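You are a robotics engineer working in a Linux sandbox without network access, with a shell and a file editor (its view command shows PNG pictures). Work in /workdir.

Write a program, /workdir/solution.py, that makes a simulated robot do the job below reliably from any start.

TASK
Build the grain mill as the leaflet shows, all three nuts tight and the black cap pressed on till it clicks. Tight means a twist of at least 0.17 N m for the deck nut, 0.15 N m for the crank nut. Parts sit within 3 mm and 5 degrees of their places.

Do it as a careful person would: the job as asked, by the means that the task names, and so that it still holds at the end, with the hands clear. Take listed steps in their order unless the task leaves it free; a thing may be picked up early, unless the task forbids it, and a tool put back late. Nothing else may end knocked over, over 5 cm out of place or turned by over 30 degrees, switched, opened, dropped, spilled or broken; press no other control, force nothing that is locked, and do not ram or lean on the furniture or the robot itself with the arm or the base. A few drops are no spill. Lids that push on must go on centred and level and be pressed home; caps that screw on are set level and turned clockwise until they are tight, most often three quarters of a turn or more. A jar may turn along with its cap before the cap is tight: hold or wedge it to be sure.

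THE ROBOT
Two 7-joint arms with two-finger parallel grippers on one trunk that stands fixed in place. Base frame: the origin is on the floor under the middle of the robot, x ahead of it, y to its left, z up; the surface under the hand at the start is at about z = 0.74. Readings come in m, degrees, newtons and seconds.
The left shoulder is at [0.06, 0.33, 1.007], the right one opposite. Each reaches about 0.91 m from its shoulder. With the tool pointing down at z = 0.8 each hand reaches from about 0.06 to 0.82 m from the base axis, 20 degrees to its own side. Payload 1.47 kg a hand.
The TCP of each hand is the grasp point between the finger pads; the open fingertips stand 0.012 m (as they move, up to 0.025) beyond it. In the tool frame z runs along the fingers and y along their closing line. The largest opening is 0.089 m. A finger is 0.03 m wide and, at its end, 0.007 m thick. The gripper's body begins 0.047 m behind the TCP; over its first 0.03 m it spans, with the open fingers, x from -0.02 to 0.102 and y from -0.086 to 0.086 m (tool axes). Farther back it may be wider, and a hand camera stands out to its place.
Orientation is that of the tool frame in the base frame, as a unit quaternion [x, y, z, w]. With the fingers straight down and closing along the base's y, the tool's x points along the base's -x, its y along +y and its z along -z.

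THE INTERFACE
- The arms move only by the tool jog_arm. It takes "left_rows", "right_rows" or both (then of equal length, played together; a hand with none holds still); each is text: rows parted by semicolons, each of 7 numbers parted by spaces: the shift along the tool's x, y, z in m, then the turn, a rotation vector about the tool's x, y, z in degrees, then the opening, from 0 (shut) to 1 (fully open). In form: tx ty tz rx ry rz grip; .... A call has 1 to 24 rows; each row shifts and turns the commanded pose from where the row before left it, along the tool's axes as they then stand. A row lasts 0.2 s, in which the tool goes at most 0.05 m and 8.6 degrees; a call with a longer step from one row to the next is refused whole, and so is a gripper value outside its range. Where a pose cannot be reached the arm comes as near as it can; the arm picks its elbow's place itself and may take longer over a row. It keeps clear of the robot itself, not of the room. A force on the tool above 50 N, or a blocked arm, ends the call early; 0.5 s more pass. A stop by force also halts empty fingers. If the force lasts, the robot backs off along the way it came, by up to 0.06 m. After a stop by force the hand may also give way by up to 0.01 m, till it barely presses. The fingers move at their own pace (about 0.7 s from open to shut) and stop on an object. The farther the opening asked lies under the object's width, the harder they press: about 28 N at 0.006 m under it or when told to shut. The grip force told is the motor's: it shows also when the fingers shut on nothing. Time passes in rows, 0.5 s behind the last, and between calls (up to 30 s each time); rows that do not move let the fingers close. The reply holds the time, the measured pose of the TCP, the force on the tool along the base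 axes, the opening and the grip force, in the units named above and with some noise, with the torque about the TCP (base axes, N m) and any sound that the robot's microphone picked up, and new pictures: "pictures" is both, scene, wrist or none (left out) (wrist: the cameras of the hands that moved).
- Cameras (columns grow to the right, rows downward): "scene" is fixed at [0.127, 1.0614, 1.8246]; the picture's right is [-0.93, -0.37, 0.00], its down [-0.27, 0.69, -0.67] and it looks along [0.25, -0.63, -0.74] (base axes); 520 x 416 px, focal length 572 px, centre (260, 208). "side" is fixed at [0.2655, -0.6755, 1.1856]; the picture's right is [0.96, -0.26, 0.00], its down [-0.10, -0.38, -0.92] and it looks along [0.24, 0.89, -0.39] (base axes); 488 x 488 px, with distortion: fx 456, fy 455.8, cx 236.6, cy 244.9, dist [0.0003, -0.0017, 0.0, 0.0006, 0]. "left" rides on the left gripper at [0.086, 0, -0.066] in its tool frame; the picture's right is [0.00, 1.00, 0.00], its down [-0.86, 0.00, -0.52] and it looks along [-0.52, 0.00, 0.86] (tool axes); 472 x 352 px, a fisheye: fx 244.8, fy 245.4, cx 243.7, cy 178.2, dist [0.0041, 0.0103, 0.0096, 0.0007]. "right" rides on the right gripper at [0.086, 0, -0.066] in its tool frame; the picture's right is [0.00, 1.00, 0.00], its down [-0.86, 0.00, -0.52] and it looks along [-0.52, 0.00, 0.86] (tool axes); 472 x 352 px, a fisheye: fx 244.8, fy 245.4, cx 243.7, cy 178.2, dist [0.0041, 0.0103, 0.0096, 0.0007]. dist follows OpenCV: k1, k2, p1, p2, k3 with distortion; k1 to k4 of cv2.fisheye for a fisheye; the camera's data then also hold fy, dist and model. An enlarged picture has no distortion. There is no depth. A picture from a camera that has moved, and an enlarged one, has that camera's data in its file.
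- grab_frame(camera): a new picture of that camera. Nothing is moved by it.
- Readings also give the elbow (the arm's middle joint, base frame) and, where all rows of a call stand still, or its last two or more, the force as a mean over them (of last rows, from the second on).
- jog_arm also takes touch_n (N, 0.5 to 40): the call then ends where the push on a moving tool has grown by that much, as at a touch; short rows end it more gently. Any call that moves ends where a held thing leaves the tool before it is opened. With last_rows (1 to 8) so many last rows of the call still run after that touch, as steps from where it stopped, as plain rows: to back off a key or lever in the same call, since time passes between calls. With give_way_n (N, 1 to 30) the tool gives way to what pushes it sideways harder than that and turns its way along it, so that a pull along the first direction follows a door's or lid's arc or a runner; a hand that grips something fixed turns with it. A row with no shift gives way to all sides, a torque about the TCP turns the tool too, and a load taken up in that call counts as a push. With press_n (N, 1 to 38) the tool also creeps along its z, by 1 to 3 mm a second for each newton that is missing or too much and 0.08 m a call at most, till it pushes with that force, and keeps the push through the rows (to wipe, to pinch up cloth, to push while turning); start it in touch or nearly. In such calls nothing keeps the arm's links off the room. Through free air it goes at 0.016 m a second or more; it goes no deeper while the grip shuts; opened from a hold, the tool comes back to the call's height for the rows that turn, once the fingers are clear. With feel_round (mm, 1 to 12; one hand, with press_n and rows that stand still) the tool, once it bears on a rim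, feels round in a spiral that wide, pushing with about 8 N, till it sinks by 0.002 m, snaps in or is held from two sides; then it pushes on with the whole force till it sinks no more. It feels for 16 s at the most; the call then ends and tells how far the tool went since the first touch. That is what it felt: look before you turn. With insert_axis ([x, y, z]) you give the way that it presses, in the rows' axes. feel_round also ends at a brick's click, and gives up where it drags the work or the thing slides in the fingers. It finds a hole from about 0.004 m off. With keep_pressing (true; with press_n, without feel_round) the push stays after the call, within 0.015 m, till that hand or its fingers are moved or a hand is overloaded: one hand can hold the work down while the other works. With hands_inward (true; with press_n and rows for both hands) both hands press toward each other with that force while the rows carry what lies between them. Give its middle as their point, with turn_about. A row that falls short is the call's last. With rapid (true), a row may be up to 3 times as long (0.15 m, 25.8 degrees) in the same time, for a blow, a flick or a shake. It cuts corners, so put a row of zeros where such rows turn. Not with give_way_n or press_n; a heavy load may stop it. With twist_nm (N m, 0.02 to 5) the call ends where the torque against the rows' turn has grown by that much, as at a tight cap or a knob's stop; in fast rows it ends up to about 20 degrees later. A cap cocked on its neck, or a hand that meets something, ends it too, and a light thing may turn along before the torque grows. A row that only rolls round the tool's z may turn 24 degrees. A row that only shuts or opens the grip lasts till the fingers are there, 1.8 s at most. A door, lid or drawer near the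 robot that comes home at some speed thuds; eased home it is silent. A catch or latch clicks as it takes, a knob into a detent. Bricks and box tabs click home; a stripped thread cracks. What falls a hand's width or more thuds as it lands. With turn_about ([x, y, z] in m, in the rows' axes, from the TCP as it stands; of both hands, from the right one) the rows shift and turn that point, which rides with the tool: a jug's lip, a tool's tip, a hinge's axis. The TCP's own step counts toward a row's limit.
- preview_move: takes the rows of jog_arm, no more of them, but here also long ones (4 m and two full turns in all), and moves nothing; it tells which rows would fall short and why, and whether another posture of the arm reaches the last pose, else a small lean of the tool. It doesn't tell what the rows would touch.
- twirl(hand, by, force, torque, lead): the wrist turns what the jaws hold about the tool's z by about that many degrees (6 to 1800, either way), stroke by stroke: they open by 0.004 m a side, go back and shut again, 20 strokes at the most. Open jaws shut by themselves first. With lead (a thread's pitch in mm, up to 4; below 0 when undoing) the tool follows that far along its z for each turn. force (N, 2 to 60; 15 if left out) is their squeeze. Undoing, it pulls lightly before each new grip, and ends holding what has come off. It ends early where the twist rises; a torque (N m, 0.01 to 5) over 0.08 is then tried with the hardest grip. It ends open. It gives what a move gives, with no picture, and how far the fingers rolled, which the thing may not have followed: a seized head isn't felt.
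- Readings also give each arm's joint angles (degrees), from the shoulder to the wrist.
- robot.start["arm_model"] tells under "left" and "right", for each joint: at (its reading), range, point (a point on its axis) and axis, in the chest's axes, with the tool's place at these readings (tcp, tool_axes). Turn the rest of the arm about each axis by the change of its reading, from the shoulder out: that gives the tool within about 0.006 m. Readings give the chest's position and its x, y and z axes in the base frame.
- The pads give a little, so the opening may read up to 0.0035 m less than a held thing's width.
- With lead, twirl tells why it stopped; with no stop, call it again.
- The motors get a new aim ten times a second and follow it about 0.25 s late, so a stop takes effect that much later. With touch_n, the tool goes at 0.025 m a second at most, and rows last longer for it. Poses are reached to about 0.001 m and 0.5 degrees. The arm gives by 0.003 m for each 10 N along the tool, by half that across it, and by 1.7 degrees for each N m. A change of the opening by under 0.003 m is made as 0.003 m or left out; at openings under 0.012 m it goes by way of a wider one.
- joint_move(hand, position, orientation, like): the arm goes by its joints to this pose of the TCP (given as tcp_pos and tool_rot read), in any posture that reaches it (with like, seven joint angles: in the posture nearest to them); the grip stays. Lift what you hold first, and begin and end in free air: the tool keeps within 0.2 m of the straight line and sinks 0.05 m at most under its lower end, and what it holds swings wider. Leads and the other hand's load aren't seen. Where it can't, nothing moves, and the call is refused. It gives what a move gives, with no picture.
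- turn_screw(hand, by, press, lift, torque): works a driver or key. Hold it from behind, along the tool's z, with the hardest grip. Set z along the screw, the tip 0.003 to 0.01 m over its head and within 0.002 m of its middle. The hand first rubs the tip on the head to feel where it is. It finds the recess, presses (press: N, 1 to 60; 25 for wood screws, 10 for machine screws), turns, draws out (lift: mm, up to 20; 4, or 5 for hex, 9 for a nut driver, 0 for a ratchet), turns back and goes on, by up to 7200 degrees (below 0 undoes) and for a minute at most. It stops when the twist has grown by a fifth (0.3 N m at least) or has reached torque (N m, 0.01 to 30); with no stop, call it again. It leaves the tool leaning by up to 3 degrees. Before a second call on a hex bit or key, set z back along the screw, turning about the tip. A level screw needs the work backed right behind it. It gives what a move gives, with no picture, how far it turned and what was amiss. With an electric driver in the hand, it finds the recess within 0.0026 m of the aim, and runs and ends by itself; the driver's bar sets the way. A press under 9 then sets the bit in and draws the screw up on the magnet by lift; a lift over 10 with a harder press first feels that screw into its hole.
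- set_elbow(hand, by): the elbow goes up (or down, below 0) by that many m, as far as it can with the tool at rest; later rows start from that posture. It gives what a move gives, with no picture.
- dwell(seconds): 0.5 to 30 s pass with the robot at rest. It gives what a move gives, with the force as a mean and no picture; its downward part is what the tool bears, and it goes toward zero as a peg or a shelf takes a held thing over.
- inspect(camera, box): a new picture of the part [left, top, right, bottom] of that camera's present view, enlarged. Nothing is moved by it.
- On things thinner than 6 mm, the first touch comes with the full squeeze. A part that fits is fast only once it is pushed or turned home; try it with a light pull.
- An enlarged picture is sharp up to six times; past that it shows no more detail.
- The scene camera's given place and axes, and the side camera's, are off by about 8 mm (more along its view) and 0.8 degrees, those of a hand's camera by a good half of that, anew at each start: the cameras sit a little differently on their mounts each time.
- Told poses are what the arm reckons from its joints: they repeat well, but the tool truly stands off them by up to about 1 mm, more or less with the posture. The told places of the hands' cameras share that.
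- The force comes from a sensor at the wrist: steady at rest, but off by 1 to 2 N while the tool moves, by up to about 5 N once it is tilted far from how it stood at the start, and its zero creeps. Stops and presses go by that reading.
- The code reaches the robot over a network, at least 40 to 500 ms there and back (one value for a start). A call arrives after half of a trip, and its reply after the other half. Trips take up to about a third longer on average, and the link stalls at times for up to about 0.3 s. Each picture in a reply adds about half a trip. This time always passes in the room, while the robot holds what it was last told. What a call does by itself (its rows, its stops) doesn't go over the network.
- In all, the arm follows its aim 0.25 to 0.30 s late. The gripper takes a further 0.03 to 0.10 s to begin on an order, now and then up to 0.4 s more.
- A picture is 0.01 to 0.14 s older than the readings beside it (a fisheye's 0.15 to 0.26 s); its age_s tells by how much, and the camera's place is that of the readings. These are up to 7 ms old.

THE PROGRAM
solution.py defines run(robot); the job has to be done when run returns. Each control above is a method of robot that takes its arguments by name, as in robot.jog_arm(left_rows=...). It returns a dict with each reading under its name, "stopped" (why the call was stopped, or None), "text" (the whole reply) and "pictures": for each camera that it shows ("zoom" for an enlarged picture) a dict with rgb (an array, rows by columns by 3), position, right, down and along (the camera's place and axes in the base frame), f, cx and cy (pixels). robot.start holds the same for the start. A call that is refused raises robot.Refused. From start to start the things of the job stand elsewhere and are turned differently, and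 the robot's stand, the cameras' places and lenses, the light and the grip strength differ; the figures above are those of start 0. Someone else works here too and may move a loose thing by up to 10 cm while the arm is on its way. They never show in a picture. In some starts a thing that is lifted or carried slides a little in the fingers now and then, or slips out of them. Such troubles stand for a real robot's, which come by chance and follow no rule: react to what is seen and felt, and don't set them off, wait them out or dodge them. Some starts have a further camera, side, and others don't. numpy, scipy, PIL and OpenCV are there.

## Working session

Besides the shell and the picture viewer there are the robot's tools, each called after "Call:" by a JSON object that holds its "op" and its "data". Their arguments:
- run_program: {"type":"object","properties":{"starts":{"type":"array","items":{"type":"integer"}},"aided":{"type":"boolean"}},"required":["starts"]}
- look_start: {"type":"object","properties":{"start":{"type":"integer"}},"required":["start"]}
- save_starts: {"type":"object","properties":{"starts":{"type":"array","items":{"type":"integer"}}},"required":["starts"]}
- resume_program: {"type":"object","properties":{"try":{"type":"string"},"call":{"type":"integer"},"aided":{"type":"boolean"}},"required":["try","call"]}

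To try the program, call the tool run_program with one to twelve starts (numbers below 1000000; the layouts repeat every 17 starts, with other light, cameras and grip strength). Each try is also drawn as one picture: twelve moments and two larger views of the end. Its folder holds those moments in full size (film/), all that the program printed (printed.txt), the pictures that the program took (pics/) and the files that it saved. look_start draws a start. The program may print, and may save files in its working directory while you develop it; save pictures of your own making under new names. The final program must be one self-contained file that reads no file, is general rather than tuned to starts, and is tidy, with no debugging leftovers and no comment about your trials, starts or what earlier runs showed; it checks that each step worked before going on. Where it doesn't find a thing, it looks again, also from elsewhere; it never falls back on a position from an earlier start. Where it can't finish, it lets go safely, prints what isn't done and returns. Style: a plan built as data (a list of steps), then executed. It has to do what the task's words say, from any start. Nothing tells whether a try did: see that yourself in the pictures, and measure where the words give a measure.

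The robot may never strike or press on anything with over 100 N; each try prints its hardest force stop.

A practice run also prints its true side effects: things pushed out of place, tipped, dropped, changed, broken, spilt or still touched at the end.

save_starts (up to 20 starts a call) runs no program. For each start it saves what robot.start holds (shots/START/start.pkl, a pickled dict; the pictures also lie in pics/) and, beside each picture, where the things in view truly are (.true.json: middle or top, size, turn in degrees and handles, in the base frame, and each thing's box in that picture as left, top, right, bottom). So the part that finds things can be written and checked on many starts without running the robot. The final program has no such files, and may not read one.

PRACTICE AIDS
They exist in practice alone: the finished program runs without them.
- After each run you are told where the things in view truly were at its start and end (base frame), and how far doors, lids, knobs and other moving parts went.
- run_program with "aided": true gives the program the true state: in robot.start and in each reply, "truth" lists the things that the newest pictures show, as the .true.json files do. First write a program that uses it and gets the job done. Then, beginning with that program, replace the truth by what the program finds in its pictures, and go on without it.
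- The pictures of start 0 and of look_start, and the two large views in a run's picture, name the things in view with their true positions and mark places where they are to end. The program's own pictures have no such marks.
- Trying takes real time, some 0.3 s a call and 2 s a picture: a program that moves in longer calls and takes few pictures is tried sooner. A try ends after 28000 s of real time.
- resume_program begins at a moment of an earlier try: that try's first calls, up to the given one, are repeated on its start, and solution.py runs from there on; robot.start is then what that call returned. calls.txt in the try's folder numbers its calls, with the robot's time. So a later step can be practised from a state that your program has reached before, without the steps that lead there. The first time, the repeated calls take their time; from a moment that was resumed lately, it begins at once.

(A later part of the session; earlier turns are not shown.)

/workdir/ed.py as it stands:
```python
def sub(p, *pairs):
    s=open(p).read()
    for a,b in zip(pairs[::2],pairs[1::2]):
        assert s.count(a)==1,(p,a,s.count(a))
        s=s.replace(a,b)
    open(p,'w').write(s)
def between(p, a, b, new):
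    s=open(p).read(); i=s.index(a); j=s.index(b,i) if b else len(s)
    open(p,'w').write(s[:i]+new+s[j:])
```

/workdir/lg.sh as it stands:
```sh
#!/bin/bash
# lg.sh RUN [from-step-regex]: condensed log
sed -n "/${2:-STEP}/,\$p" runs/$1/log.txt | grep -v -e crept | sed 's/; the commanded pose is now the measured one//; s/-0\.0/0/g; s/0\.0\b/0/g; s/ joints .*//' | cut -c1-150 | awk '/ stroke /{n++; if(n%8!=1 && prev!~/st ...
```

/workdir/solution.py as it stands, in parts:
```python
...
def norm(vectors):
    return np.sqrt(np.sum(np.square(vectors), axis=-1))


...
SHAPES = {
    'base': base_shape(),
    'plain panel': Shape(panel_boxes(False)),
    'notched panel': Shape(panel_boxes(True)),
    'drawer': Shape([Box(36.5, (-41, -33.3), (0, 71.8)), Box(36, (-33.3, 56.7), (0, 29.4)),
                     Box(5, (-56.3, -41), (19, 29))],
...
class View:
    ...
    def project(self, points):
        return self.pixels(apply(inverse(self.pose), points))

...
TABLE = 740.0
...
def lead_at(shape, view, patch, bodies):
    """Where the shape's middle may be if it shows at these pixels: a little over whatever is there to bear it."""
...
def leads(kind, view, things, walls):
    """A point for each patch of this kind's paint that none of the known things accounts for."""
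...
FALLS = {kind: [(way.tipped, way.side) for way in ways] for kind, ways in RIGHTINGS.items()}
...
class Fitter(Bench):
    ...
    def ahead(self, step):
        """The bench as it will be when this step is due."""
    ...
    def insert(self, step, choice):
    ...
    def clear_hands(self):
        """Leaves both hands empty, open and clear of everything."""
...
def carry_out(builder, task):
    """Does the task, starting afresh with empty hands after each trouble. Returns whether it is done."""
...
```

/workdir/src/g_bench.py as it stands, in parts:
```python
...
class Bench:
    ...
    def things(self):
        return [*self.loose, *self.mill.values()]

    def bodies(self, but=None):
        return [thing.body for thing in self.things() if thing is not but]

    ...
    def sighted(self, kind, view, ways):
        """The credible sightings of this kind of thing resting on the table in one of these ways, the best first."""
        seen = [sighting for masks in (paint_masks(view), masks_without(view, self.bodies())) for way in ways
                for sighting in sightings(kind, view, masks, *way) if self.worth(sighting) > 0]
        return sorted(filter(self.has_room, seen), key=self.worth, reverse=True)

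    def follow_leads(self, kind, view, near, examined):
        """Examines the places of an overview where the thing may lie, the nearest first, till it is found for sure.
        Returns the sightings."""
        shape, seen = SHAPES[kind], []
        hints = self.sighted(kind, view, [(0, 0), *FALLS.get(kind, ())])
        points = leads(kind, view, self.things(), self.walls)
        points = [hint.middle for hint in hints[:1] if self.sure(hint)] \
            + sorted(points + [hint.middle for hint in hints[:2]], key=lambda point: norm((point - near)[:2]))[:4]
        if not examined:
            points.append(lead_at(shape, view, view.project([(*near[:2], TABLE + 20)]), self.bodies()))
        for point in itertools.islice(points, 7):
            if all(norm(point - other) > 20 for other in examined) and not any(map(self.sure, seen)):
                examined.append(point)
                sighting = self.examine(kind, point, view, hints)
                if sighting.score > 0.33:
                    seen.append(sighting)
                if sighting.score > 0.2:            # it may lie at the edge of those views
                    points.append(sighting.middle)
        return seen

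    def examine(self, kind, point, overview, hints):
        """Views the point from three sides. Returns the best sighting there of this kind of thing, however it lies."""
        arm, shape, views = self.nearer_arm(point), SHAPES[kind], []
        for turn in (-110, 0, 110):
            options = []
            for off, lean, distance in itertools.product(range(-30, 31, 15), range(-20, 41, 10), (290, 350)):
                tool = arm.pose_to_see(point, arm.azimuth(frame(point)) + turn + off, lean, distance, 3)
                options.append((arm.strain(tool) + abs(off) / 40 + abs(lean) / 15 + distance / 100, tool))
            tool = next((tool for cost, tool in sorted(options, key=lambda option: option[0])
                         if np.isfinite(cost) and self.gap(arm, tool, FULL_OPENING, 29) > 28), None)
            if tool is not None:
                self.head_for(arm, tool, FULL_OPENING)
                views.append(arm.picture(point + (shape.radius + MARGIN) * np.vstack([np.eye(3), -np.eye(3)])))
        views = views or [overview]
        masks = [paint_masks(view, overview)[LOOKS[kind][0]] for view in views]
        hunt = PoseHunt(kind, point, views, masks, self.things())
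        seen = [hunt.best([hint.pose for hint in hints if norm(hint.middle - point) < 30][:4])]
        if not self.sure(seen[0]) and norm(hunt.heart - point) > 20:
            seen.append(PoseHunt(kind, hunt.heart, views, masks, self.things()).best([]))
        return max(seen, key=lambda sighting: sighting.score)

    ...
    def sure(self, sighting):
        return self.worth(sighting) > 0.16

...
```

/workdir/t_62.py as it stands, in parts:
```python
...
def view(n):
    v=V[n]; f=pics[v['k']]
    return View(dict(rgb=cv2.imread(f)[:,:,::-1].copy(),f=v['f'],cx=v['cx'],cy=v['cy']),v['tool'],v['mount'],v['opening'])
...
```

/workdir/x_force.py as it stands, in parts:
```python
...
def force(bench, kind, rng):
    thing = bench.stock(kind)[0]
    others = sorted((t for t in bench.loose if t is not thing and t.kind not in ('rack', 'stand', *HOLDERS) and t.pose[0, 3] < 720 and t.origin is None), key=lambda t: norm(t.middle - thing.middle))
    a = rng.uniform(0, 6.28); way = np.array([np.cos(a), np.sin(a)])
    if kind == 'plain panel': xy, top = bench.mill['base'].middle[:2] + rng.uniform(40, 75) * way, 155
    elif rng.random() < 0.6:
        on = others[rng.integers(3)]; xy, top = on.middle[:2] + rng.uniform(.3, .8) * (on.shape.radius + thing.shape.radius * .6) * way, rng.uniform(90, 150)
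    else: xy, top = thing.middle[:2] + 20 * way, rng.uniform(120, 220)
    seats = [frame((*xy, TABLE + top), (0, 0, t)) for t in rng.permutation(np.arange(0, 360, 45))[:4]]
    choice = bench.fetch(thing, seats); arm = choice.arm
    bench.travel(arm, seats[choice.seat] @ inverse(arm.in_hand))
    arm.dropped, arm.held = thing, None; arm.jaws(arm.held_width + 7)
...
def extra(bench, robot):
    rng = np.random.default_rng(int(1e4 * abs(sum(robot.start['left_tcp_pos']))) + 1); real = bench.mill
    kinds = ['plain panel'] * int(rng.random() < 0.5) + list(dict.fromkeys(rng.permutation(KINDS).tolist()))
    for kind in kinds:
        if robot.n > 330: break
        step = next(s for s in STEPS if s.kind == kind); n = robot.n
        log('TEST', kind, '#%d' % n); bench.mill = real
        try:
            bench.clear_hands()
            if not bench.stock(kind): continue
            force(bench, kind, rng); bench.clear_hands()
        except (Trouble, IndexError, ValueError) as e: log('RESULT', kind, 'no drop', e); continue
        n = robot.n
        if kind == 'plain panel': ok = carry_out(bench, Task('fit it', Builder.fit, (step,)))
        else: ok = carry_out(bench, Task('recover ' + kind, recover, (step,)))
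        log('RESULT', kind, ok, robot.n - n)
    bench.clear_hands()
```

View /workdir/v/m.png

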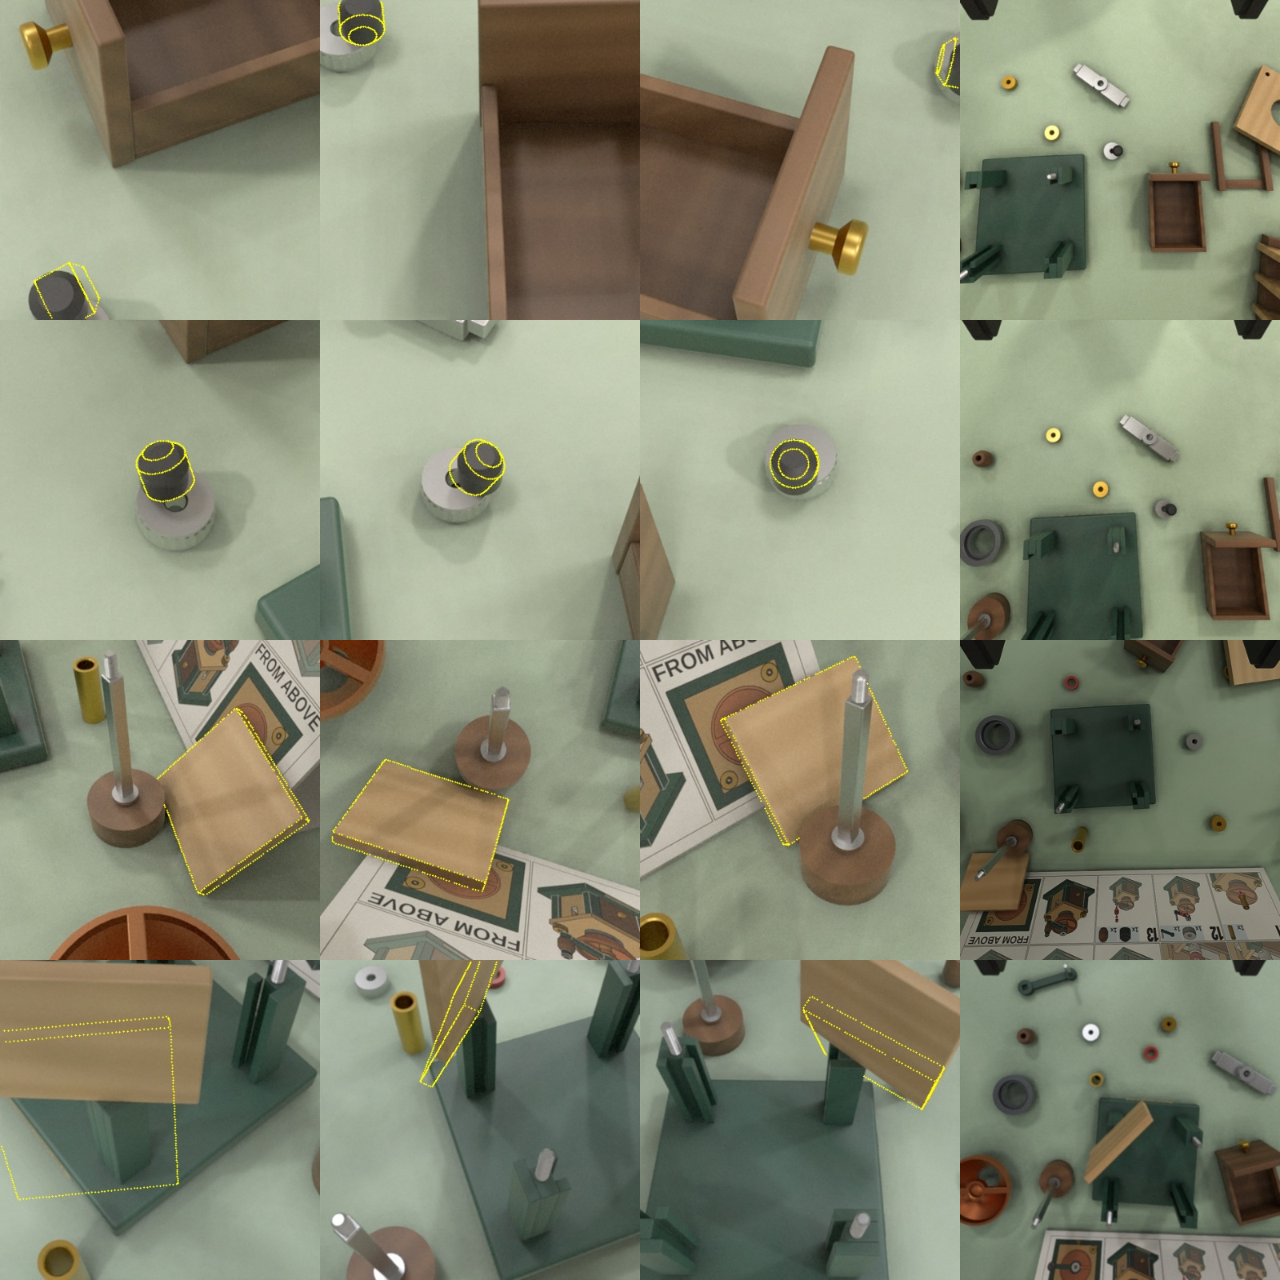

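```bash
cd /workdir && export OMP_NUM_THREADS=1 OPENBLAS_NUM_THREADS=1 && python - <<'E'
from ed import *
between('src/g_bench.py', '''        shape, seen = SHAPES[kind], []
        hints = self.sighted(''', '''    def examine(''', '''        def away(point):
            return norm((point - near)[:2])

        hints, seen = self.sighted(kind, view, [(0, 0), *FALLS.get(kind, ())]), []
        points = leads(kind, view, self.things(), self.walls) + [hint.middle for hint in hints[:2]]
        points = sorted(points, key=away)[:4]
        if not examined:
            below = lead_at(SHAPES[kind], view, view.project([(*near[:2], TABLE + 20)]), self.bodies())
            points.insert(sum(away(point) < 60 for point in points), below)
        points[:0] = [hint.middle for hint in hints[:1] if self.sure(hint)]
        most = len(examined) + 7
        while points and len(examined) < most and not any(map(self.sure, seen)):
            point = points.pop(0)
            if all(norm(point - other) > 20 for other in examined):
                examined.append(point)
                sighting = self.examine(kind, point, view, hints)
                sighting.score *= 1 + 0.25 * math.exp(-(away(sighting.middle) / 100) ** 2)
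                if sighting.score > 0.33:
                    seen.append(sighting)
                if sighting.score > 0.22:           # it may lie at the edge of those views
                    points.insert(0, sighting.middle)
        return seen

''')
sub('x_force.py', "kinds = ['plain panel'] * int(rng.random() < 0.5) + list(", "kinds = list(", "if robot.n > 330: break", "if robot.n > 290: break", "rng.random() < 0.6", "rng.random() < 0.7",
"        else: ok = carry_out(", "        else: bench.mill = bench.ahead(step).mill; ok = carry_out(", "    bench.clear_hands()\n" + "", "    bench.clear_hands()\n") if 0 else None
s = open('x_force.py').read()
for a, b in (("kinds = ['plain panel'] * int(rng.random() < 0.5) + list(", "kinds = list("), ("robot.n > 330", "robot.n > 290"), ("rng.random() < 0.6", "rng.random() < 0.7"), ("        else: ok = carry_out(", "        else: bench.mill = bench.ahead(step).mill; ok = carry_out("), ("))) + 1)", "))) + 2)")):
    assert a in s, a; s = s.replace(a, b)
open('x_force.py', 'w').write(s)
E
sed -n '/def follow_leads/,/def has_room/p' src/g_bench.py; python build.py -1 x_force.py; python -m py_compile solution.py; sed -n '/def turns/,/^$/p' src/i_finish.py
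```

```text
    def follow_leads(self, kind, view, near, examined):
        """Examines the places of an overview where the thing may lie, the nearest first, till it is found for sure.
        Returns the sightings."""
        def away(point):
            return norm((point - near)[:2])

        hints, seen = self.sighted(kind, view, [(0, 0), *FALLS.get(kind, ())]), []
        points = leads(kind, view, self.things(), self.walls) + [hint.middle for hint in hints[:2]]
        points = sorted(points, key=away)[:4]
        if not examined:
            below = lead_at(SHAPES[kind], view, view.project([(*near[:2], TABLE + 20)]), self.bodies())
            points.insert(sum(away(point) < 60 for point in points), below)
        points[:0] = [hint.middle for hint in hints[:1] if self.sure(hint)]
        most = len(examined) + 7
        while points and len(examined) < most and not any(map(self.sure, seen)):
            point = points.pop(0)
            if all(norm(point - other) > 20 for other in examined):
                examined.append(point)
                sighting = self.examine(kind, point, view, hints)
                sighting.score *= 1 + 0.25 * math.exp(-(away(sighting.middle) / 100) ** 2)
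                if sighting.score > 0.33:
                    seen.append(sighting)
                if sighting.score > 0.22:           # it may lie at the edge of those views
                    points.insert(0, sighting.middle)
        return seen

    def examine(self, kind, point, overview, hints):
        """Views the point from three sides. Returns the best sighting there of this kind of thing, however it lies."""
        arm, shape, views = self.nearer_arm(point), SHAPES[kind], []
        for turn in (-110, 0, 110):
            options = []
            for off, lean, distance in itertools.product(range(-30, 31, 15), range(-20, 41, 10), (290, 350)):
                tool = arm.pose_to_see(point, arm.azimuth(frame(point)) + turn + off, lean, distance, 3)
                options.append((arm.strain(tool) + abs(off) / 40 + abs(lean) / 15 + distance / 100, tool))
            tool = next((tool for cost, tool in sorted(options, key=lambda option: option[0])
                         if np.isfinite(cost) and self.gap(arm, tool, FULL_OPENING, 29) > 28), None)
            if tool is not None:
                self.head_for(arm, tool, FULL_OPENING)
                views.append(arm.picture(point + (shape.radius + MARGIN) * np.vstack([np.eye(3), -np.eye(3)])))
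        views = views or [overview]
        masks = [paint_masks(view, overview)[LOOKS[kind][0]] for view in views]
        hunt = PoseHunt(kind, point, views, masks, self.things())
        seen = [hunt.best([hint.pose for hint in hints if norm(hint.middle - point) < 30][:4])]
        if not self.sure(seen[0]) and norm(hunt.heart - point) > 20:
            seen.append(PoseHunt(kind, hunt.heart, views, masks, self.things()).best([]))
        return max(seen, key=lambda sighting: sighting.score)

    def has_room(self, sighting):
    def turns(self, step):
        """The crank goes on pointing to the helper's side."""
        if step.kind != 'crank':
            return step.turns
        return [min(step.turns, key=lambda turn: abs(wrap(heading(self.seat(step, turn)) - 110 * self.helper.outward)))]
```

Call:
{"op": "run_program", "data": {"starts": [7,11,14,15,16,17,19,20,21,22,23,25]}}

```text
start 7: the program ran to its end; ended at 565 s after 311 calls; force stops 0; side effects: none; picture: runs/064_start7/film.png
truly, at the start (base frame, m): mill base middle [0.59, 0.062, 0.798], turned -5.0 degrees; notched side panel middle [0.707, 0.355, 0.783], turned -64.0 degrees; plain back panel middle [0.74, 0.371, 0.783], turned -64.0 degrees; notched side panel middle [0.772, 0.387, 0.783], turned -64.0 degrees; meal drawer middle [0.631, 0.258, 0.776], turned -91.0 degrees; spindle bridge middle [0.368, 0.135, 0.75], turned -51.0 degrees; square spindle middle [0.725, -0.098, 0.806], turned -105.0 degrees; gap ring middle [0.657, -0.106, 0.743], turned 150.0 degrees; cone burr middle [0.594, -0.264, 0.75], turned 39.0 degrees; bearing sleeve middle [0.576, -0.075, 0.765], turned 151.0 degrees; mill deck middle [0.467, 0.353, 0.758], turned 84.0 degrees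; ring burr middle [0.39, 0.015, 0.753], turned 142.0 degrees; copper hopper middle [0.687, -0.23, 0.762], turned 91.0 degrees; mill crank middle [0.562, -0.124, 0.766], turned -169.0 degrees; crank grip middle [0.728, -0.037, 0.755], turned -75.0 degrees; deck nut middle [0.453, 0.117, 0.746], turned 11.0 degrees
truly, at the end (base frame, m): mill base middle [0.59, 0.062, 0.798], turned -5.0 degrees; notched side panel middle [0.707, 0.355, 0.783], turned -64.0 degrees; plain back panel middle [0.74, 0.371, 0.783], turned -64.0 degrees; notched side panel middle [0.772, 0.387, 0.783], turned -64.0 degrees; meal drawer middle [0.631, 0.258, 0.776], turned -91.0 degrees; spindle bridge middle [0.368, 0.135, 0.75], turned -51.0 degrees; square spindle middle [0.528, -0.216, 0.746], turned -48.0 degrees; gap ring middle [0.657, -0.106, 0.743], turned 150.0 degrees; cone burr middle [0.594, -0.264, 0.75], turned 39.0 degrees; bearing sleeve middle [0.576, -0.075, 0.765], turned 151.0 degrees; mill deck middle [0.467, 0.353, 0.758], turned 84.0 degrees; ring burr middle [0.395, 0.008, 0.753], turned 141.0 degrees; copper hopper middle [0.703, -0.214, 0.762], turned 46.0 degrees; mill crank middle [0.441, 0.174, 0.766], turned -135.0 degrees; crank grip middle [0.728, -0.037, 0.755], turned -75.0 degrees; deck nut middle [0.453, 0.117, 0.746], turned 11.0 degrees
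recover spindle: the cap is no longer where it was
recover spindle: the spindle slipped out of the fingers

start 11: the program ran to its end; ended at 655 s after 313 calls; force stops 0; side effects: none; picture: runs/064_start11/film.png
truly, at the start (base frame, m): mill base middle [0.629, 0.124, 0.798], turned -179.0 degrees; notched side panel middle [0.704, 0.435, 0.783], turned -88.0 degrees; plain back panel middle [0.74, 0.436, 0.783], turned -88.0 degrees; notched side panel middle [0.776, 0.437, 0.783], turned -88.0 degrees; meal drawer middle [0.623, 0.272, 0.776], turned -72.0 degrees; spindle bridge middle [0.411, 0.247, 0.75], turned 178.0 degrees; square spindle middle [0.624, 0.004, 0.806], turned -82.0 degrees; gap ring middle [0.426, 0.135, 0.743], turned -77.0 degrees; cone burr middle [0.49, 0.193, 0.75], turned 97.0 degrees; bearing sleeve middle [0.47, 0.104, 0.765], turned -103.0 degrees; mill deck middle [0.562, 0.448, 0.758], turned -123.0 degrees; ring burr middle [0.474, 0.038, 0.753], turned -108.0 degrees; copper hopper middle [0.528, -0.12, 0.762], turned -20.0 degrees; mill crank middle [0.538, -0.281, 0.766], turned 39.0 degrees; crank grip middle [0.667, -0.139, 0.755], turned 21.0 degrees; deck nut middle [0.377, 0.191, 0.746], turned 83.0 degrees
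truly, at the end (base frame, m): mill base middle [0.629, 0.124, 0.798], turned -179.0 degrees; notched side panel middle [0.704, 0.435, 0.783], turned -88.0 degrees; plain back panel middle [0.74, 0.436, 0.783], turned -88.0 degrees; notched side panel middle [0.776, 0.437, 0.783], turned -88.0 degrees; meal drawer middle [0.623, 0.272, 0.776], turned -72.0 degrees; spindle bridge middle [0.411, 0.247, 0.75], turned 178.0 degrees; square spindle middle [0.396, -0.024, 0.746], turned 118.0 degrees; gap ring middle [0.426, 0.135, 0.743], turned -77.0 degrees; cone burr middle [0.49, 0.193, 0.75], turned 97.0 degrees; bearing sleeve middle [0.47, 0.104, 0.765], turned -103.0 degrees; mill deck middle [0.562, 0.448, 0.758], turned -123.0 degrees; ring burr middle [0.474, 0.038, 0.753], turned -108.0 degrees; copper hopper middle [0.528, -0.12, 0.762], turned -20.0 degrees; mill crank middle [0.547, -0.285, 0.766], turned -1.0 degrees; crank grip middle [0.451, 0.029, 0.782], turned 38.0 degrees; deck nut middle [0.377, 0.191, 0.746], turned 83.0 degrees

start 14: the program ran to its end; ended at 667 s after 360 calls; force stops 0; side effects: none; picture: runs/064_start14/film.png
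truly, at the start (base frame, m): mill base middle [0.621, 0.152, 0.798], turned -92.0 degrees; notched side panel middle [0.746, 0.474, 0.783], turned -110.0 degrees; plain back panel middle [0.78, 0.462, 0.783], turned -110.0 degrees; notched side panel middle [0.814, 0.449, 0.783], turned -110.0 degrees; meal drawer middle [0.666, 0.316, 0.776], turned 127.0 degrees; spindle bridge middle [0.566, 0.312, 0.75], turned -91.0 degrees; square spindle middle [0.715, 0.012, 0.806], turned -69.0 degrees; gap ring middle [0.5, 0.178, 0.743], turned -19.0 degrees; cone burr middle [0.43, 0.112, 0.75], turned -23.0 degrees; bearing sleeve middle [0.442, -0.11, 0.765], turned -38.0 degrees; mill deck middle [0.405, 0.38, 0.746], turned -28.0 degrees; ring burr middle [0.625, -0.02, 0.753], turned 150.0 degrees; copper hopper middle [0.696, -0.131, 0.762], turned -94.0 degrees; mill crank middle [0.583, -0.138, 0.766], turned -135.0 degrees; crank grip middle [0.42, 0.025, 0.755], turned 122.0 degrees; deck nut middle [0.506, 0.06, 0.746], turned 172.0 degrees
truly, at the end (base frame, m): mill base middle [0.621, 0.152, 0.798], turned -92.0 degrees; notched side panel middle [0.746, 0.474, 0.783], turned -110.0 degrees; plain back panel middle [0.78, 0.462, 0.783], turned -110.0 degrees; notched side panel middle [0.814, 0.449, 0.783], turned -110.0 degrees; meal drawer middle [0.57, 0.279, 0.793], turned 179.0 degrees; spindle bridge middle [0.566, 0.312, 0.75], turned -91.0 degrees; square spindle middle [0.715, 0.012, 0.806], turned -69.0 degrees; gap ring middle [0.5, 0.178, 0.743], turned -19.0 degrees; cone burr middle [0.443, 0.137, 0.75], turned 19.0 degrees; bearing sleeve middle [0.442, -0.11, 0.765], turned -38.0 degrees; mill deck middle [0.441, 0.283, 0.755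], turned -90.0 degrees; ring burr middle [0.547, -0.053, 0.753], turned 158.0 degrees; copper hopper middle [0.671, -0.089, 0.762], turned -95.0 degrees; mill crank middle [0.583, -0.138, 0.766], turned -135.0 degrees; crank grip middle [0.414, 0.017, 0.755], turned 123.0 degrees; deck nut middle [0.506, 0.06, 0.746], turned 172.0 degrees

start 15: the program ran to its end; ended at 941 s after 417 calls; force stops 0; side effects: none; picture: runs/064_start15/film.png
truly, at the start (base frame, m): mill base middle [0.646, 0.096, 0.798], turned -90.0 degrees; notched side panel middle [0.711, 0.441, 0.783], turned -123.0 degrees; plain back panel middle [0.742, 0.421, 0.783], turned -123.0 degrees; notched side panel middle [0.772, 0.401, 0.783], turned -123.0 degrees; meal drawer middle [0.718, 0.286, 0.776], turned -2.0 degrees; spindle bridge middle [0.544, 0.257, 0.75], turned -84.0 degrees; square spindle middle [0.771, 0.022, 0.806], turned -89.0 degrees; gap ring middle [0.753, 0.182, 0.743], turned -85.0 degrees; cone burr middle [0.515, -0.163, 0.75], turned 94.0 degrees; bearing sleeve middle [0.714, -0.024, 0.765], turned -12.0 degrees; mill deck middle [0.524, 0.415, 0.756], turned 143.0 degrees; ring burr middle [0.44, 0.008, 0.753], turned 97.0 degrees; copper hopper middle [0.78, -0.165, 0.762], turned 24.0 degrees; mill crank middle [0.407, -0.188, 0.766], turned -15.0 degrees; crank grip middle [0.538, -0.009, 0.755], turned 3.0 degrees; deck nut middle [0.499, 0.145, 0.746], turned -88.0 degrees
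truly, at the end (base frame, m): mill base middle [0.646, 0.096, 0.798], turned -90.0 degrees; notched side panel middle [0.711, 0.441, 0.783], turned -123.0 degrees; plain back panel middle [0.742, 0.421, 0.783], turned -123.0 degrees; notched side panel middle [0.772, 0.401, 0.783], turned -123.0 degrees; meal drawer middle [0.718, 0.286, 0.776], turned -2.0 degrees; spindle bridge middle [0.544, 0.257, 0.75], turned -85.0 degrees; square spindle middle [0.771, 0.022, 0.806], turned -89.0 degrees; gap ring middle [0.753, 0.182, 0.743], turned -85.0 degrees; cone burr middle [0.542, -0.039, 0.75], turned 137.0 degrees; bearing sleeve middle [0.714, -0.024, 0.765], turned -12.0 degrees; mill deck middle [0.524, 0.415, 0.756], turned 143.0 degrees; ring burr middle [0.47, -0.005, 0.753], turned 100.0 degrees; copper hopper middle [0.78, -0.165, 0.762], turned 24.0 degrees; mill crank middle [0.581, 0.077, 0.784], turned -6.0 degrees; crank grip middle [0.532, 0.017, 0.755], turned 20.0 degrees; deck nut middle [0.499, 0.144, 0.746], turned -89.0 degrees
recover cone burr: the crank grip is no longer where it was
recover crank: no hand can get at the crank
recover crank: no hand can get at the crank
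recover crank: no hand can get at the crank
recover crank: no hand can get at the crank
recover crank: no hand can get at the crank
recover crank: no hand can get at the crank
recover crank: no hand can get at the crank
recover crank: no hand can get at the crank
recover crank: no hand can get at the crank

start 16: the program ran to its end; ended at 500 s after 292 calls; force stops 0; side effects: none; picture: runs/064_start16/film.png
truly, at the start (base frame, m): mill base middle [0.62, 0.006, 0.798], turned -88.0 degrees; notched side panel middle [0.653, 0.303, 0.783], turned -95.0 degrees; plain back panel middle [0.689, 0.299, 0.783], turned -95.0 degrees; notched side panel middle [0.725, 0.296, 0.783], turned -95.0 degrees; meal drawer middle [0.659, 0.168, 0.776], turned -30.0 degrees; spindle bridge middle [0.586, 0.429, 0.75], turned -168.0 degrees; square spindle middle [0.694, -0.152, 0.806], turned -93.0 degrees; gap ring middle [0.67, -0.214, 0.743], turned 49.0 degrees; cone burr middle [0.535, -0.256, 0.75], turned -55.0 degrees; bearing sleeve middle [0.497, -0.138, 0.765], turned -124.0 degrees; mill deck middle [0.434, 0.351, 0.758], turned 88.0 degrees; ring burr middle [0.799, -0.282, 0.753], turned -1.0 degrees; copper hopper middle [0.54, -0.363, 0.762], turned -177.0 degrees; mill crank middle [0.386, -0.172, 0.766], turned 39.0 degrees; crank grip middle [0.683, -0.313, 0.755], turned 109.0 degrees; deck nut middle [0.417, 0.041, 0.746], turned 160.0 degrees
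truly, at the end (base frame, m): mill base middle [0.62, 0.006, 0.798], turned -88.0 degrees; notched side panel middle [0.653, 0.303, 0.783], turned -95.0 degrees; plain back panel middle [0.689, 0.299, 0.783], turned -95.0 degrees; notched side panel middle [0.725, 0.296, 0.783], turned -95.0 degrees; meal drawer middle [0.659, 0.168, 0.776], turned -30.0 degrees; spindle bridge middle [0.586, 0.429, 0.75], turned -168.0 degrees; square spindle middle [0.694, -0.152, 0.806], turned -93.0 degrees; gap ring middle [0.669, -0.197, 0.743], turned 54.0 degrees; cone burr middle [0.567, -0.266, 0.75], turned -45.0 degrees; bearing sleeve middle [0.501, -0.134, 0.765], turned -143.0 degrees; mill deck middle [0.434, 0.351, 0.758], turned 88.0 degrees; ring burr middle [0.799, -0.282, 0.753], turned -1.0 degrees; copper hopper middle [0.71, -0.322, 0.762], turned 44.0 degrees; mill crank middle [0.44, -0.075, 0.766], turned -2.0 degrees; crank grip middle [0.792, -0.347, 0.755], turned 93.0 degrees; deck nut middle [0.417, 0.041, 0.746], turned 160.0 degrees

start 17: the program ran to its end; ended at 613 s after 293 calls; force stops 0; side effects: none; picture: runs/064_start17/film.png
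truly, at the start (base frame, m): mill base middle [0.616, 0.151, 0.798], turned -87.0 degrees; notched side panel middle [0.671, 0.506, 0.783], turned -103.0 degrees; plain back panel middle [0.706, 0.497, 0.783], turned -103.0 degrees; notched side panel middle [0.741, 0.489, 0.783], turned -103.0 degrees; meal drawer middle [0.607, 0.352, 0.776], turned -90.0 degrees; spindle bridge middle [0.431, 0.245, 0.75], turned 53.0 degrees; square spindle middle [0.666, 0.027, 0.806], turned -73.0 degrees; gap ring middle [0.563, -0.106, 0.743], turned 7.0 degrees; cone burr middle [0.431, -0.184, 0.75], turned 45.0 degrees; bearing sleeve middle [0.658, -0.203, 0.765], turned -119.0 degrees; mill deck middle [0.482, 0.528, 0.754], turned 148.0 degrees; ring burr middle [0.575, 0.008, 0.753], turned 25.0 degrees; copper hopper middle [0.702, -0.088, 0.762], turned -90.0 degrees; mill crank middle [0.558, -0.166, 0.766], turned 24.0 degrees; crank grip middle [0.462, -0.007, 0.755], turned -6.0 degrees; deck nut middle [0.506, 0.171, 0.746], turned -40.0 degrees
truly, at the end (base frame, m): mill base middle [0.616, 0.151, 0.798], turned -87.0 degrees; notched side panel middle [0.671, 0.506, 0.783], turned -103.0 degrees; plain back panel middle [0.706, 0.497, 0.783], turned -103.0 degrees; notched side panel middle [0.741, 0.489, 0.783], turned -103.0 degrees; meal drawer middle [0.607, 0.352, 0.776], turned -90.0 degrees; spindle bridge middle [0.431, 0.245, 0.75], turned 53.0 degrees; square spindle middle [0.666, 0.027, 0.806], turned -73.0 degrees; gap ring middle [0.562, 0.061, 0.743], turned -77.0 degrees; cone burr middle [0.431, -0.184, 0.75], turned 45.0 degrees; bearing sleeve middle [0.489, 0.049, 0.766], turned -141.0 degrees; mill deck middle [0.482, 0.528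, 0.754], turned 148.0 degrees; ring burr middle [0.464, -0.073, 0.753], turned -11.0 degrees; copper hopper middle [0.702, -0.088, 0.762], turned -90.0 degrees; mill crank middle [0.416, 0.025, 0.766], turned 45.0 degrees; crank grip middle [0.46, -0.011, 0.755], turned -10.0 degrees; deck nut middle [0.506, 0.171, 0.746], turned -40.0 degrees
FAILED Dropped('the sleeve slipped out of the fingers')

start 19: the program ran to its end; ended at 557 s after 329 calls; force stops 0; side effects: none; picture: runs/064_start19/film.png
truly, at the start (base frame, m): mill base middle [0.609, -0.057, 0.798], turned -86.0 degrees; notched side panel middle [0.732, 0.278, 0.783], turned -116.0 degrees; plain back panel middle [0.765, 0.263, 0.783], turned -116.0 degrees; notched side panel middle [0.797, 0.247, 0.783], turned -116.0 degrees; meal drawer middle [0.395, 0.013, 0.776], turned -169.0 degrees; spindle bridge middle [0.595, 0.119, 0.75], turned 151.0 degrees; square spindle middle [0.678, -0.193, 0.806], turned -80.0 degrees; gap ring middle [0.574, -0.343, 0.743], turned 102.0 degrees; cone burr middle [0.378, -0.108, 0.75], turned 161.0 degrees; bearing sleeve middle [0.33, -0.082, 0.765], turned 2.0 degrees; mill deck middle [0.422, 0.201, 0.754], turned 31.0 degrees; ring burr middle [0.476, -0.166, 0.753], turned -96.0 degrees; copper hopper middle [0.677, -0.305, 0.762], turned -163.0 degrees; mill crank middle [0.546, -0.261, 0.766], turned 73.0 degrees; crank grip middle [0.574, -0.46, 0.755], turned 59.0 degrees; deck nut middle [0.541, -0.183, 0.746], turned 67.0 degrees
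truly, at the end (base frame, m): mill base middle [0.609, -0.057, 0.798], turned -86.0 degrees; notched side panel middle [0.732, 0.278, 0.783], turned -116.0 degrees; plain back panel middle [0.765, 0.263, 0.783], turned -116.0 degrees; notched side panel middle [0.797, 0.247, 0.783], turned -116.0 degrees; meal drawer middle [0.395, 0.013, 0.776], turned -169.0 degrees; spindle bridge middle [0.595, 0.119, 0.75], turned 151.0 degrees; square spindle middle [0.678, -0.193, 0.806], turned -80.0 degrees; gap ring middle [0.602, -0.228, 0.743], turned 47.0 degrees; cone burr middle [0.378, -0.108, 0.75], turned 161.0 degrees; bearing sleeve middle [0.348, -0.093, 0.765], turned 53.0 degrees; mill deck middle [0.417, 0.193, 0.754], turned 55.0 degrees; ring burr middle [0.476, -0.166, 0.753], turned -96.0 degrees; copper hopper middle [0.69, -0.29, 0.762], turned 178.0 degrees; mill crank middle [0.571, -0.215, 0.766], turned 25.0 degrees; crank grip middle [0.574, -0.46, 0.755], turned 59.0 degrees; deck nut middle [0.541, -0.183, 0.746], turned 67.0 degrees

start 20: the program ran to its end; ended at 605 s after 316 calls; force stops 0; side effects: none; picture: runs/064_start20/film.png
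truly, at the start (base frame, m): mill base middle [0.655, 0.133, 0.798], turned -94.0 degrees; notched side panel middle [0.708, 0.46, 0.783], turned -72.0 degrees; plain back panel middle [0.742, 0.471, 0.783], turned -72.0 degrees; notched side panel middle [0.777, 0.482, 0.783], turned -72.0 degrees; meal drawer middle [0.688, 0.285, 0.776], turned -75.0 degrees; spindle bridge middle [0.538, 0.281, 0.75], turned -121.0 degrees; square spindle middle [0.696, 0.001, 0.806], turned -63.0 degrees; gap ring middle [0.508, 0.142, 0.743], turned 164.0 degrees; cone burr middle [0.48, -0.255, 0.75], turned -32.0 degrees; bearing sleeve middle [0.545, 0.062, 0.765], turned -9.0 degrees; mill deck middle [0.546, 0.552, 0.753], turned 29.0 degrees; ring burr middle [0.57, -0.061, 0.753], turned -19.0 degrees; copper hopper middle [0.698, -0.104, 0.762], turned 92.0 degrees; mill crank middle [0.399, -0.017, 0.766], turned 107.0 degrees; crank grip middle [0.484, -0.046, 0.755], turned 38.0 degrees; deck nut middle [0.326, 0.164, 0.746], turned 120.0 degrees
truly, at the end (base frame, m): mill base middle [0.655, 0.133, 0.798], turned -94.0 degrees; notched side panel middle [0.708, 0.46, 0.783], turned -72.0 degrees; plain back panel middle [0.742, 0.471, 0.783], turned -72.0 degrees; notched side panel middle [0.777, 0.482, 0.783], turned -72.0 degrees; meal drawer middle [0.688, 0.285, 0.776], turned -75.0 degrees; spindle bridge middle [0.538, 0.281, 0.75], turned -121.0 degrees; square spindle middle [0.696, 0.001, 0.806], turned -63.0 degrees; gap ring middle [0.508, 0.142, 0.743], turned 164.0 degrees; cone burr middle [0.511, -0.052, 0.75], turned 52.0 degrees; bearing sleeve middle [0.545, 0.062, 0.765], turned -9.0 degrees; mill deck middle [0.546, 0.552, 0.753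], turned 29.0 degrees; ring burr middle [0.441, 0.001, 0.753], turned -55.0 degrees; copper hopper middle [0.698, -0.104, 0.762], turned 92.0 degrees; mill crank middle [0.381, -0.018, 0.766], turned 117.0 degrees; crank grip middle [0.521, -0.149, 0.755], turned -113.0 degrees; deck nut middle [0.326, 0.164, 0.746], turned 120.0 degrees
recover cone burr: the crank grip is no longer where it was

start 21: the program ran to its end; ended at 784 s after 344 calls; force stops 0; side effects: none; picture: runs/064_start21/film.png
truly, at the start (base frame, m): mill base middle [0.588, 0.01, 0.798], turned 0.0 degrees; notched side panel middle [0.679, 0.33, 0.783], turned -68.0 degrees; plain back panel middle [0.712, 0.344, 0.783], turned -68.0 degrees; notched side panel middle [0.745, 0.357, 0.783], turned -68.0 degrees; meal drawer middle [0.676, 0.217, 0.776], turned -104.0 degrees; spindle bridge middle [0.516, 0.181, 0.75], turned 124.0 degrees; square spindle middle [0.663, -0.154, 0.806], turned -108.0 degrees; gap ring middle [0.454, -0.237, 0.743], turned 155.0 degrees; cone burr middle [0.456, 0.027, 0.75], turned -17.0 degrees; bearing sleeve middle [0.361, 0.003, 0.765], turned 120.0 degrees; mill deck middle [0.376, 0.182, 0.746], turned -112.0 degrees; ring burr middle [0.722, -0.032, 0.753], turned -5.0 degrees; copper hopper middle [0.753, -0.31, 0.762], turned -95.0 degrees; mill crank middle [0.518, -0.239, 0.766], turned 76.0 degrees; crank grip middle [0.386, -0.133, 0.755], turned 152.0 degrees; deck nut middle [0.488, 0.416, 0.746], turned -48.0 degrees
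truly, at the end (base frame, m): mill base middle [0.588, 0.01, 0.798], turned 0.0 degrees; notched side panel middle [0.679, 0.33, 0.783], turned -68.0 degrees; plain back panel middle [0.712, 0.344, 0.783], turned -68.0 degrees; notched side panel middle [0.745, 0.357, 0.783], turned -68.0 degrees; meal drawer middle [0.676, 0.217, 0.776], turned -104.0 degrees; spindle bridge middle [0.348, 0.116, 0.755], turned 158.0 degrees; square spindle middle [0.663, -0.154, 0.806], turned -108.0 degrees; gap ring middle [0.454, -0.237, 0.743], turned 155.0 degrees; cone burr middle [0.382, -0.035, 0.753], turned -74.0 degrees; bearing sleeve middle [0.465, 0.075, 0.765], turned 118.0 degrees; mill deck middle [0.376, 0.183, 0.746], turned -112.0 degrees; ring burr middle [0.722, -0.032, 0.753], turned -5.0 degrees; copper hopper middle [0.753, -0.31, 0.762], turned -95.0 degrees; mill crank middle [0.518, -0.239, 0.766], turned 76.0 degrees; crank grip middle [0.386, -0.133, 0.755], turned 152.0 degrees; deck nut middle [0.488, 0.416, 0.746], turned -48.0 degrees
recover cone burr: the fingers missed the cone burr
recover cone burr: the fingers missed the cone burr
recover cone burr: the fingers missed the cone burr
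recover cone burr: the fingers missed the cone burr
recover cone burr: the fingers missed the cone burr

start 22: the program ran to its end; ended at 746 s after 362 calls; force stops 0; side effects: none; picture: runs/064_start22/film.png
truly, at the start (base frame, m): mill base middle [0.591, 0.039, 0.798], turned -91.0 degrees; notched side panel middle [0.684, 0.351, 0.783], turned -97.0 degrees; plain back panel middle [0.719, 0.347, 0.783], turned -97.0 degrees; notched side panel middle [0.755, 0.343, 0.783], turned -97.0 degrees; meal drawer middle [0.577, 0.24, 0.776], turned -60.0 degrees; spindle bridge middle [0.433, 0.104, 0.75], turned -105.0 degrees; square spindle middle [0.716, -0.075, 0.806], turned -118.0 degrees; gap ring middle [0.735, 0.158, 0.743], turned 33.0 degrees; cone burr middle [0.396, -0.041, 0.75], turned 111.0 degrees; bearing sleeve middle [0.599, -0.119, 0.765], turned 113.0 degrees; mill deck middle [0.506, 0.427, 0.754], turned -80.0 degrees; ring burr middle [0.397, -0.12, 0.753], turned -151.0 degrees; copper hopper middle [0.761, -0.285, 0.762], turned -46.0 degrees; mill crank middle [0.582, -0.288, 0.766], turned -177.0 degrees; crank grip middle [0.472, -0.09, 0.755], turned 28.0 degrees; deck nut middle [0.445, 0.224, 0.746], turned 72.0 degrees
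truly, at the end (base frame, m): mill base middle [0.591, 0.039, 0.798], turned -91.0 degrees; notched side panel middle [0.684, 0.351, 0.783], turned -97.0 degrees; plain back panel middle [0.719, 0.347, 0.783], turned -97.0 degrees; notched side panel middle [0.755, 0.343, 0.783], turned -97.0 degrees; meal drawer middle [0.577, 0.24, 0.776], turned -60.0 degrees; spindle bridge middle [0.439, 0.074, 0.75], turned 0.0 degrees; square spindle middle [0.716, -0.075, 0.806], turned -118.0 degrees; gap ring middle [0.735, 0.158, 0.743], turned 33.0 degrees; cone burr middle [0.396, -0.041, 0.75], turned 111.0 degrees; bearing sleeve middle [0.627, -0.142, 0.749], turned 36.0 degrees; mill deck middle [0.506, 0.427, 0.754], turned -80.0 degrees; ring burr middle [0.397, -0.12, 0.753], turned -151.0 degrees; copper hopper middle [0.52, -0.149, 0.769], turned -174.0 degrees; mill crank middle [0.557, -0.275, 0.766], turned -175.0 degrees; crank grip middle [0.465, -0.087, 0.755], turned 25.0 degrees; deck nut middle [0.466, 0.0, 0.746], turned 28.0 degrees
recover hopper: the hopper slipped out of the fingers

start 23: the program ran to its end; ended at 594 s after 318 calls; force stops 0; side effects: none; picture: runs/064_start23/film.png
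truly, at the start (base frame, m): mill base middle [0.608, 0.058, 0.798], turned -92.0 degrees; notched side panel middle [0.68, 0.424, 0.783], turned -81.0 degrees; plain back panel middle [0.716, 0.429, 0.783], turned -81.0 degrees; notched side panel middle [0.752, 0.434, 0.783], turned -81.0 degrees; meal drawer middle [0.71, 0.275, 0.776], turned -177.0 degrees; spindle bridge middle [0.418, 0.435, 0.75], turned 74.0 degrees; square spindle middle [0.64, -0.089, 0.806], turned -117.0 degrees; gap ring middle [0.619, 0.176, 0.743], turned 83.0 degrees; cone burr middle [0.535, 0.228, 0.75], turned -51.0 degrees; bearing sleeve middle [0.475, -0.004, 0.765], turned 23.0 degrees; mill deck middle [0.555, 0.417, 0.758], turned 101.0 degrees; ring burr middle [0.453, 0.09, 0.753], turned 57.0 degrees; copper hopper middle [0.664, -0.23, 0.762], turned 129.0 degrees; mill crank middle [0.448, -0.288, 0.766], turned 38.0 degrees; crank grip middle [0.411, -0.154, 0.755], turned -2.0 degrees; deck nut middle [0.416, 0.197, 0.746], turned -73.0 degrees
truly, at the end (base frame, m): mill base middle [0.608, 0.058, 0.798], turned -92.0 degrees; notched side panel middle [0.68, 0.424, 0.783], turned -81.0 degrees; plain back panel middle [0.716, 0.429, 0.783], turned -81.0 degrees; notched side panel middle [0.752, 0.434, 0.783], turned -81.0 degrees; meal drawer middle [0.71, 0.275, 0.776], turned -177.0 degrees; spindle bridge middle [0.462, -0.076, 0.75], turned 134.0 degrees; square spindle middle [0.64, -0.089, 0.806], turned -117.0 degrees; gap ring middle [0.619, 0.176, 0.743], turned 83.0 degrees; cone burr middle [0.535, 0.228, 0.75], turned -51.0 degrees; bearing sleeve middle [0.47, -0.023, 0.765], turned -10.0 degrees; mill deck middle [0.555, 0.417, 0.758],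 turned 101.0 degrees; ring burr middle [0.46, 0.07, 0.753], turned 56.0 degrees; copper hopper middle [0.664, -0.23, 0.762], turned 129.0 degrees; mill crank middle [0.448, -0.288, 0.766], turned 38.0 degrees; crank grip middle [0.411, -0.154, 0.755], turned -2.0 degrees; deck nut middle [0.417, 0.197, 0.746], turned -74.0 degrees
recover bridge: the cap is no longer where it was

start 25: the program ran to its end; ended at 738 s after 338 calls; force stops 0; side effects: none; picture: runs/064_start25/film.png
truly, at the start (base frame, m): mill base middle [0.599, 0.032, 0.798], turned -87.0 degrees; notched side panel middle [0.671, 0.361, 0.783], turned -80.0 degrees; plain back panel middle [0.707, 0.368, 0.783], turned -80.0 degrees; notched side panel middle [0.742, 0.374, 0.783], turned -80.0 degrees; meal drawer middle [0.417, 0.117, 0.776], turned 58.0 degrees; spindle bridge middle [0.383, -0.078, 0.75], turned 112.0 degrees; square spindle middle [0.72, -0.102, 0.806], turned -69.0 degrees; gap ring middle [0.487, -0.017, 0.743], turned -125.0 degrees; cone burr middle [0.395, -0.23, 0.75], turned -101.0 degrees; bearing sleeve middle [0.717, -0.001, 0.765], turned -76.0 degrees; mill deck middle [0.427, 0.274, 0.753], turned -172.0 degrees; ring burr middle [0.566, -0.125, 0.753], turned -120.0 degrees; copper hopper middle [0.699, -0.229, 0.762], turned 80.0 degrees; mill crank middle [0.529, -0.299, 0.766], turned -104.0 degrees; crank grip middle [0.482, -0.161, 0.755], turned 54.0 degrees; deck nut middle [0.702, 0.205, 0.746], turned 116.0 degrees
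truly, at the end (base frame, m): mill base middle [0.599, 0.032, 0.798], turned -87.0 degrees; notched side panel middle [0.671, 0.361, 0.783], turned -80.0 degrees; plain back panel middle [0.707, 0.368, 0.783], turned -80.0 degrees; notched side panel middle [0.742, 0.374, 0.783], turned -80.0 degrees; meal drawer middle [0.417, 0.117, 0.776], turned 58.0 degrees; spindle bridge middle [0.372, -0.06, 0.75], turned 87.0 degrees; square spindle middle [0.72, -0.102, 0.806], turned -69.0 degrees; gap ring middle [0.487, -0.017, 0.743], turned -125.0 degrees; cone burr middle [0.395, -0.23, 0.75], turned -101.0 degrees; bearing sleeve middle [0.555, 0.159, 0.765], turned -64.0 degrees; mill deck middle [0.41, 0.291, 0.746], turned -128.0 degrees; ring burr middle [0.566, -0.125, 0.753], turned -120.0 degrees; copper hopper middle [0.699, -0.229, 0.762], turned 80.0 degrees; mill crank middle [0.529, -0.299, 0.766], turned -104.0 degrees; crank grip middle [0.495, -0.178, 0.755], turned 43.0 degrees; deck nut middle [0.702, 0.205, 0.746], turned 116.0 degrees
```

```bash
cd /workdir; for s in 7 11 14 15 16 17 19 20 21 22 23 25; do echo "$s: $(grep RESULT runs/064_start$s/log.txt | sed 's/RESULT //; s/True/ok/' | tr '\n' ';')"; done; grep -l Traceback runs/064_*/log.txt; ./lg.sh 064_start21 'TEST cone' | grep -v -e settle -e ' look ' | cut -c1-110 | sed -n '5,34p'; echo; ./lg.sh 064_start15 'TEST crank #' | grep -v -e settle -e ' look ' | cut -c1-110 | sed -n '5,18p'
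```

```text
7: crank ok 31;ring burr no drop the ring burr slipped out of the fingers;spindle ok 103;hopper ok 26;
11: crank nut ok 60;crank ok 26;crank grip ok 26;spindle ok 36;
14: deck ok 34;drawer ok 29;hopper ok 25;cap no drop no hand can take the cap as it stands;cone burr ok 30;bridge no drop no hand can take the bridge as it stands;crank nut ok 56;
15: cone burr ok 35;ring burr ok 33;deck nut ok 27;crank False 166;
16: crank ok 113;cone burr ok 26;hopper ok 25;deck no drop the hopper slipped out of the fingers;
17: ring burr ok 103;sleeve ok 84;
19: gap ring ok 24;crank ok 26;deck ok 32;hopper ok 24;sleeve ok 33;
20: ring burr ok 103;crank no drop the crank is no longer where it was;cone burr ok 39;crank nut ok 29;
21: cone burr False 212;bridge ok 32;
22: crank ok 24;hopper ok 92;bridge ok 108;
23: ring burr ok 29;bridge ok 66;sleeve ok 29;deck nut ok 35;
25: sleeve ok 31;deck ok 32;crank grip ok 32;cap ok 24;bridge ok 31;
  #72 jaws 32.5 -> 31.9 F [0.5 0 0.2]
DROP cone burr #72 at <377.3 -22.2 862.9|-0.1 0.2> origin <454.7 26.3 739.7|72.7 0> w 31.90
  #73 jaws 32.5 -> 31.9 F [0.5 0.1 0.2]
SEARCH cone burr
EXAMINED #91 cone burr [381.9 -22.5 753.7] -> [382.5 -22.5 753.5] tilt 107 0.64 
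FOUND <392.5 -21.7 756.6|-175.7 107.3>
RELAY cone burr <392.5 -21.7 756.6|-175.7 107.3>
RELAY no
MAKEROOM cone burr
RELAY sleeve <360.1 2.4 739.9|0 0>
  choose right w 17.90 lean 0 bearing 47 slide 0 at <360.6 3.2 740.2|2.1 0>
  #109 jaws 7.9 -> 17.2 F [0.2 0.1 0.1]
SETDOWN sleeve <465.0 75.0 740|0 0>
  #120 jaws 24.2 -> 23.5 F [0.3 0.3 -0.5]
RELAY cone burr <392.5 -21.7 756.6|-175.7 107.3>
  choose left w 30 lean 97 bearing -176 slide 0 at <391.5 -22.3 756.6|-175.6 107.3>
  #137 jaws 20 -> 33.7 F [0 0.2 0.5]
  #138 jaws 41.7 -> 41.6 F [0.1 0.1 0.2]
TROUBLE recover cone burr: the fingers missed the cone burr
SEARCH cone burr
EXAMINED #157 cone burr [381.8 -22.5 753.7] -> [382.3 -22.4 753.5] tilt 107 0.68 
FOUND <392.3 -21.7 756.6|-176.0 107.2>
RELAY cone burr <392.3 -21.7 756.6|-176.0 107.2>
  choose left w 30 lean 97 bearing -176 slide 0 at <391.3 -22.6 756.7|-175.9 107.2>
  #172 jaws 20 -> 34.1 F [0.3 0 1.0]
  #173 jaws 42.1 -> 42.0 F [0.1 -0.3 0.5]
TROUBLE recover cone burr: the fingers missed the cone burr
SEARCH cone burr
EXAMINED #192 cone burr [381.7 -31.0 753.7] -> [382.1 -31.1 753.8] tilt 107 0.64 askew
FOUND <392.1 -32.3 756.9|172.9 107.2>

  #244 jaws 1.7 -> 12.0 F [0.3 0.3 0.3]
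  #249 jaws 19.0 -> 19.2 F [-0.1 -0.1 -0.5]
DROP crank #249 at <543.8 76.8 838.7|0.3 0.3> origin <373.3 -178.8 740|-15.2 0.1> w 19.20
  #250 jaws 19.0 -> 19.2 F [-0.2 -0.1 -0.5]
SEARCH crank
EXAMINED #267 crank [547.1 76.3 761.7] -> [578.1 76.4 743.0] tilt 179 0.66 askew
FOUND <543.5 76.1 769.6|-178.9 178.8>
RELAY crank <543.5 76.1 769.6|-178.9 178.8>
RELAY no
LAYOUT crank <543.5 76.1 769.6|-178.9 178.8> cpu 66
LAYOUT False cpu 67
MAKEROOM crank
RELAY cap <527.0 61.6 740|0 0>
  choose left w 16 lean 50 bearing 45 slide 0 at <527.1 61.6 740|0.2 0>
```

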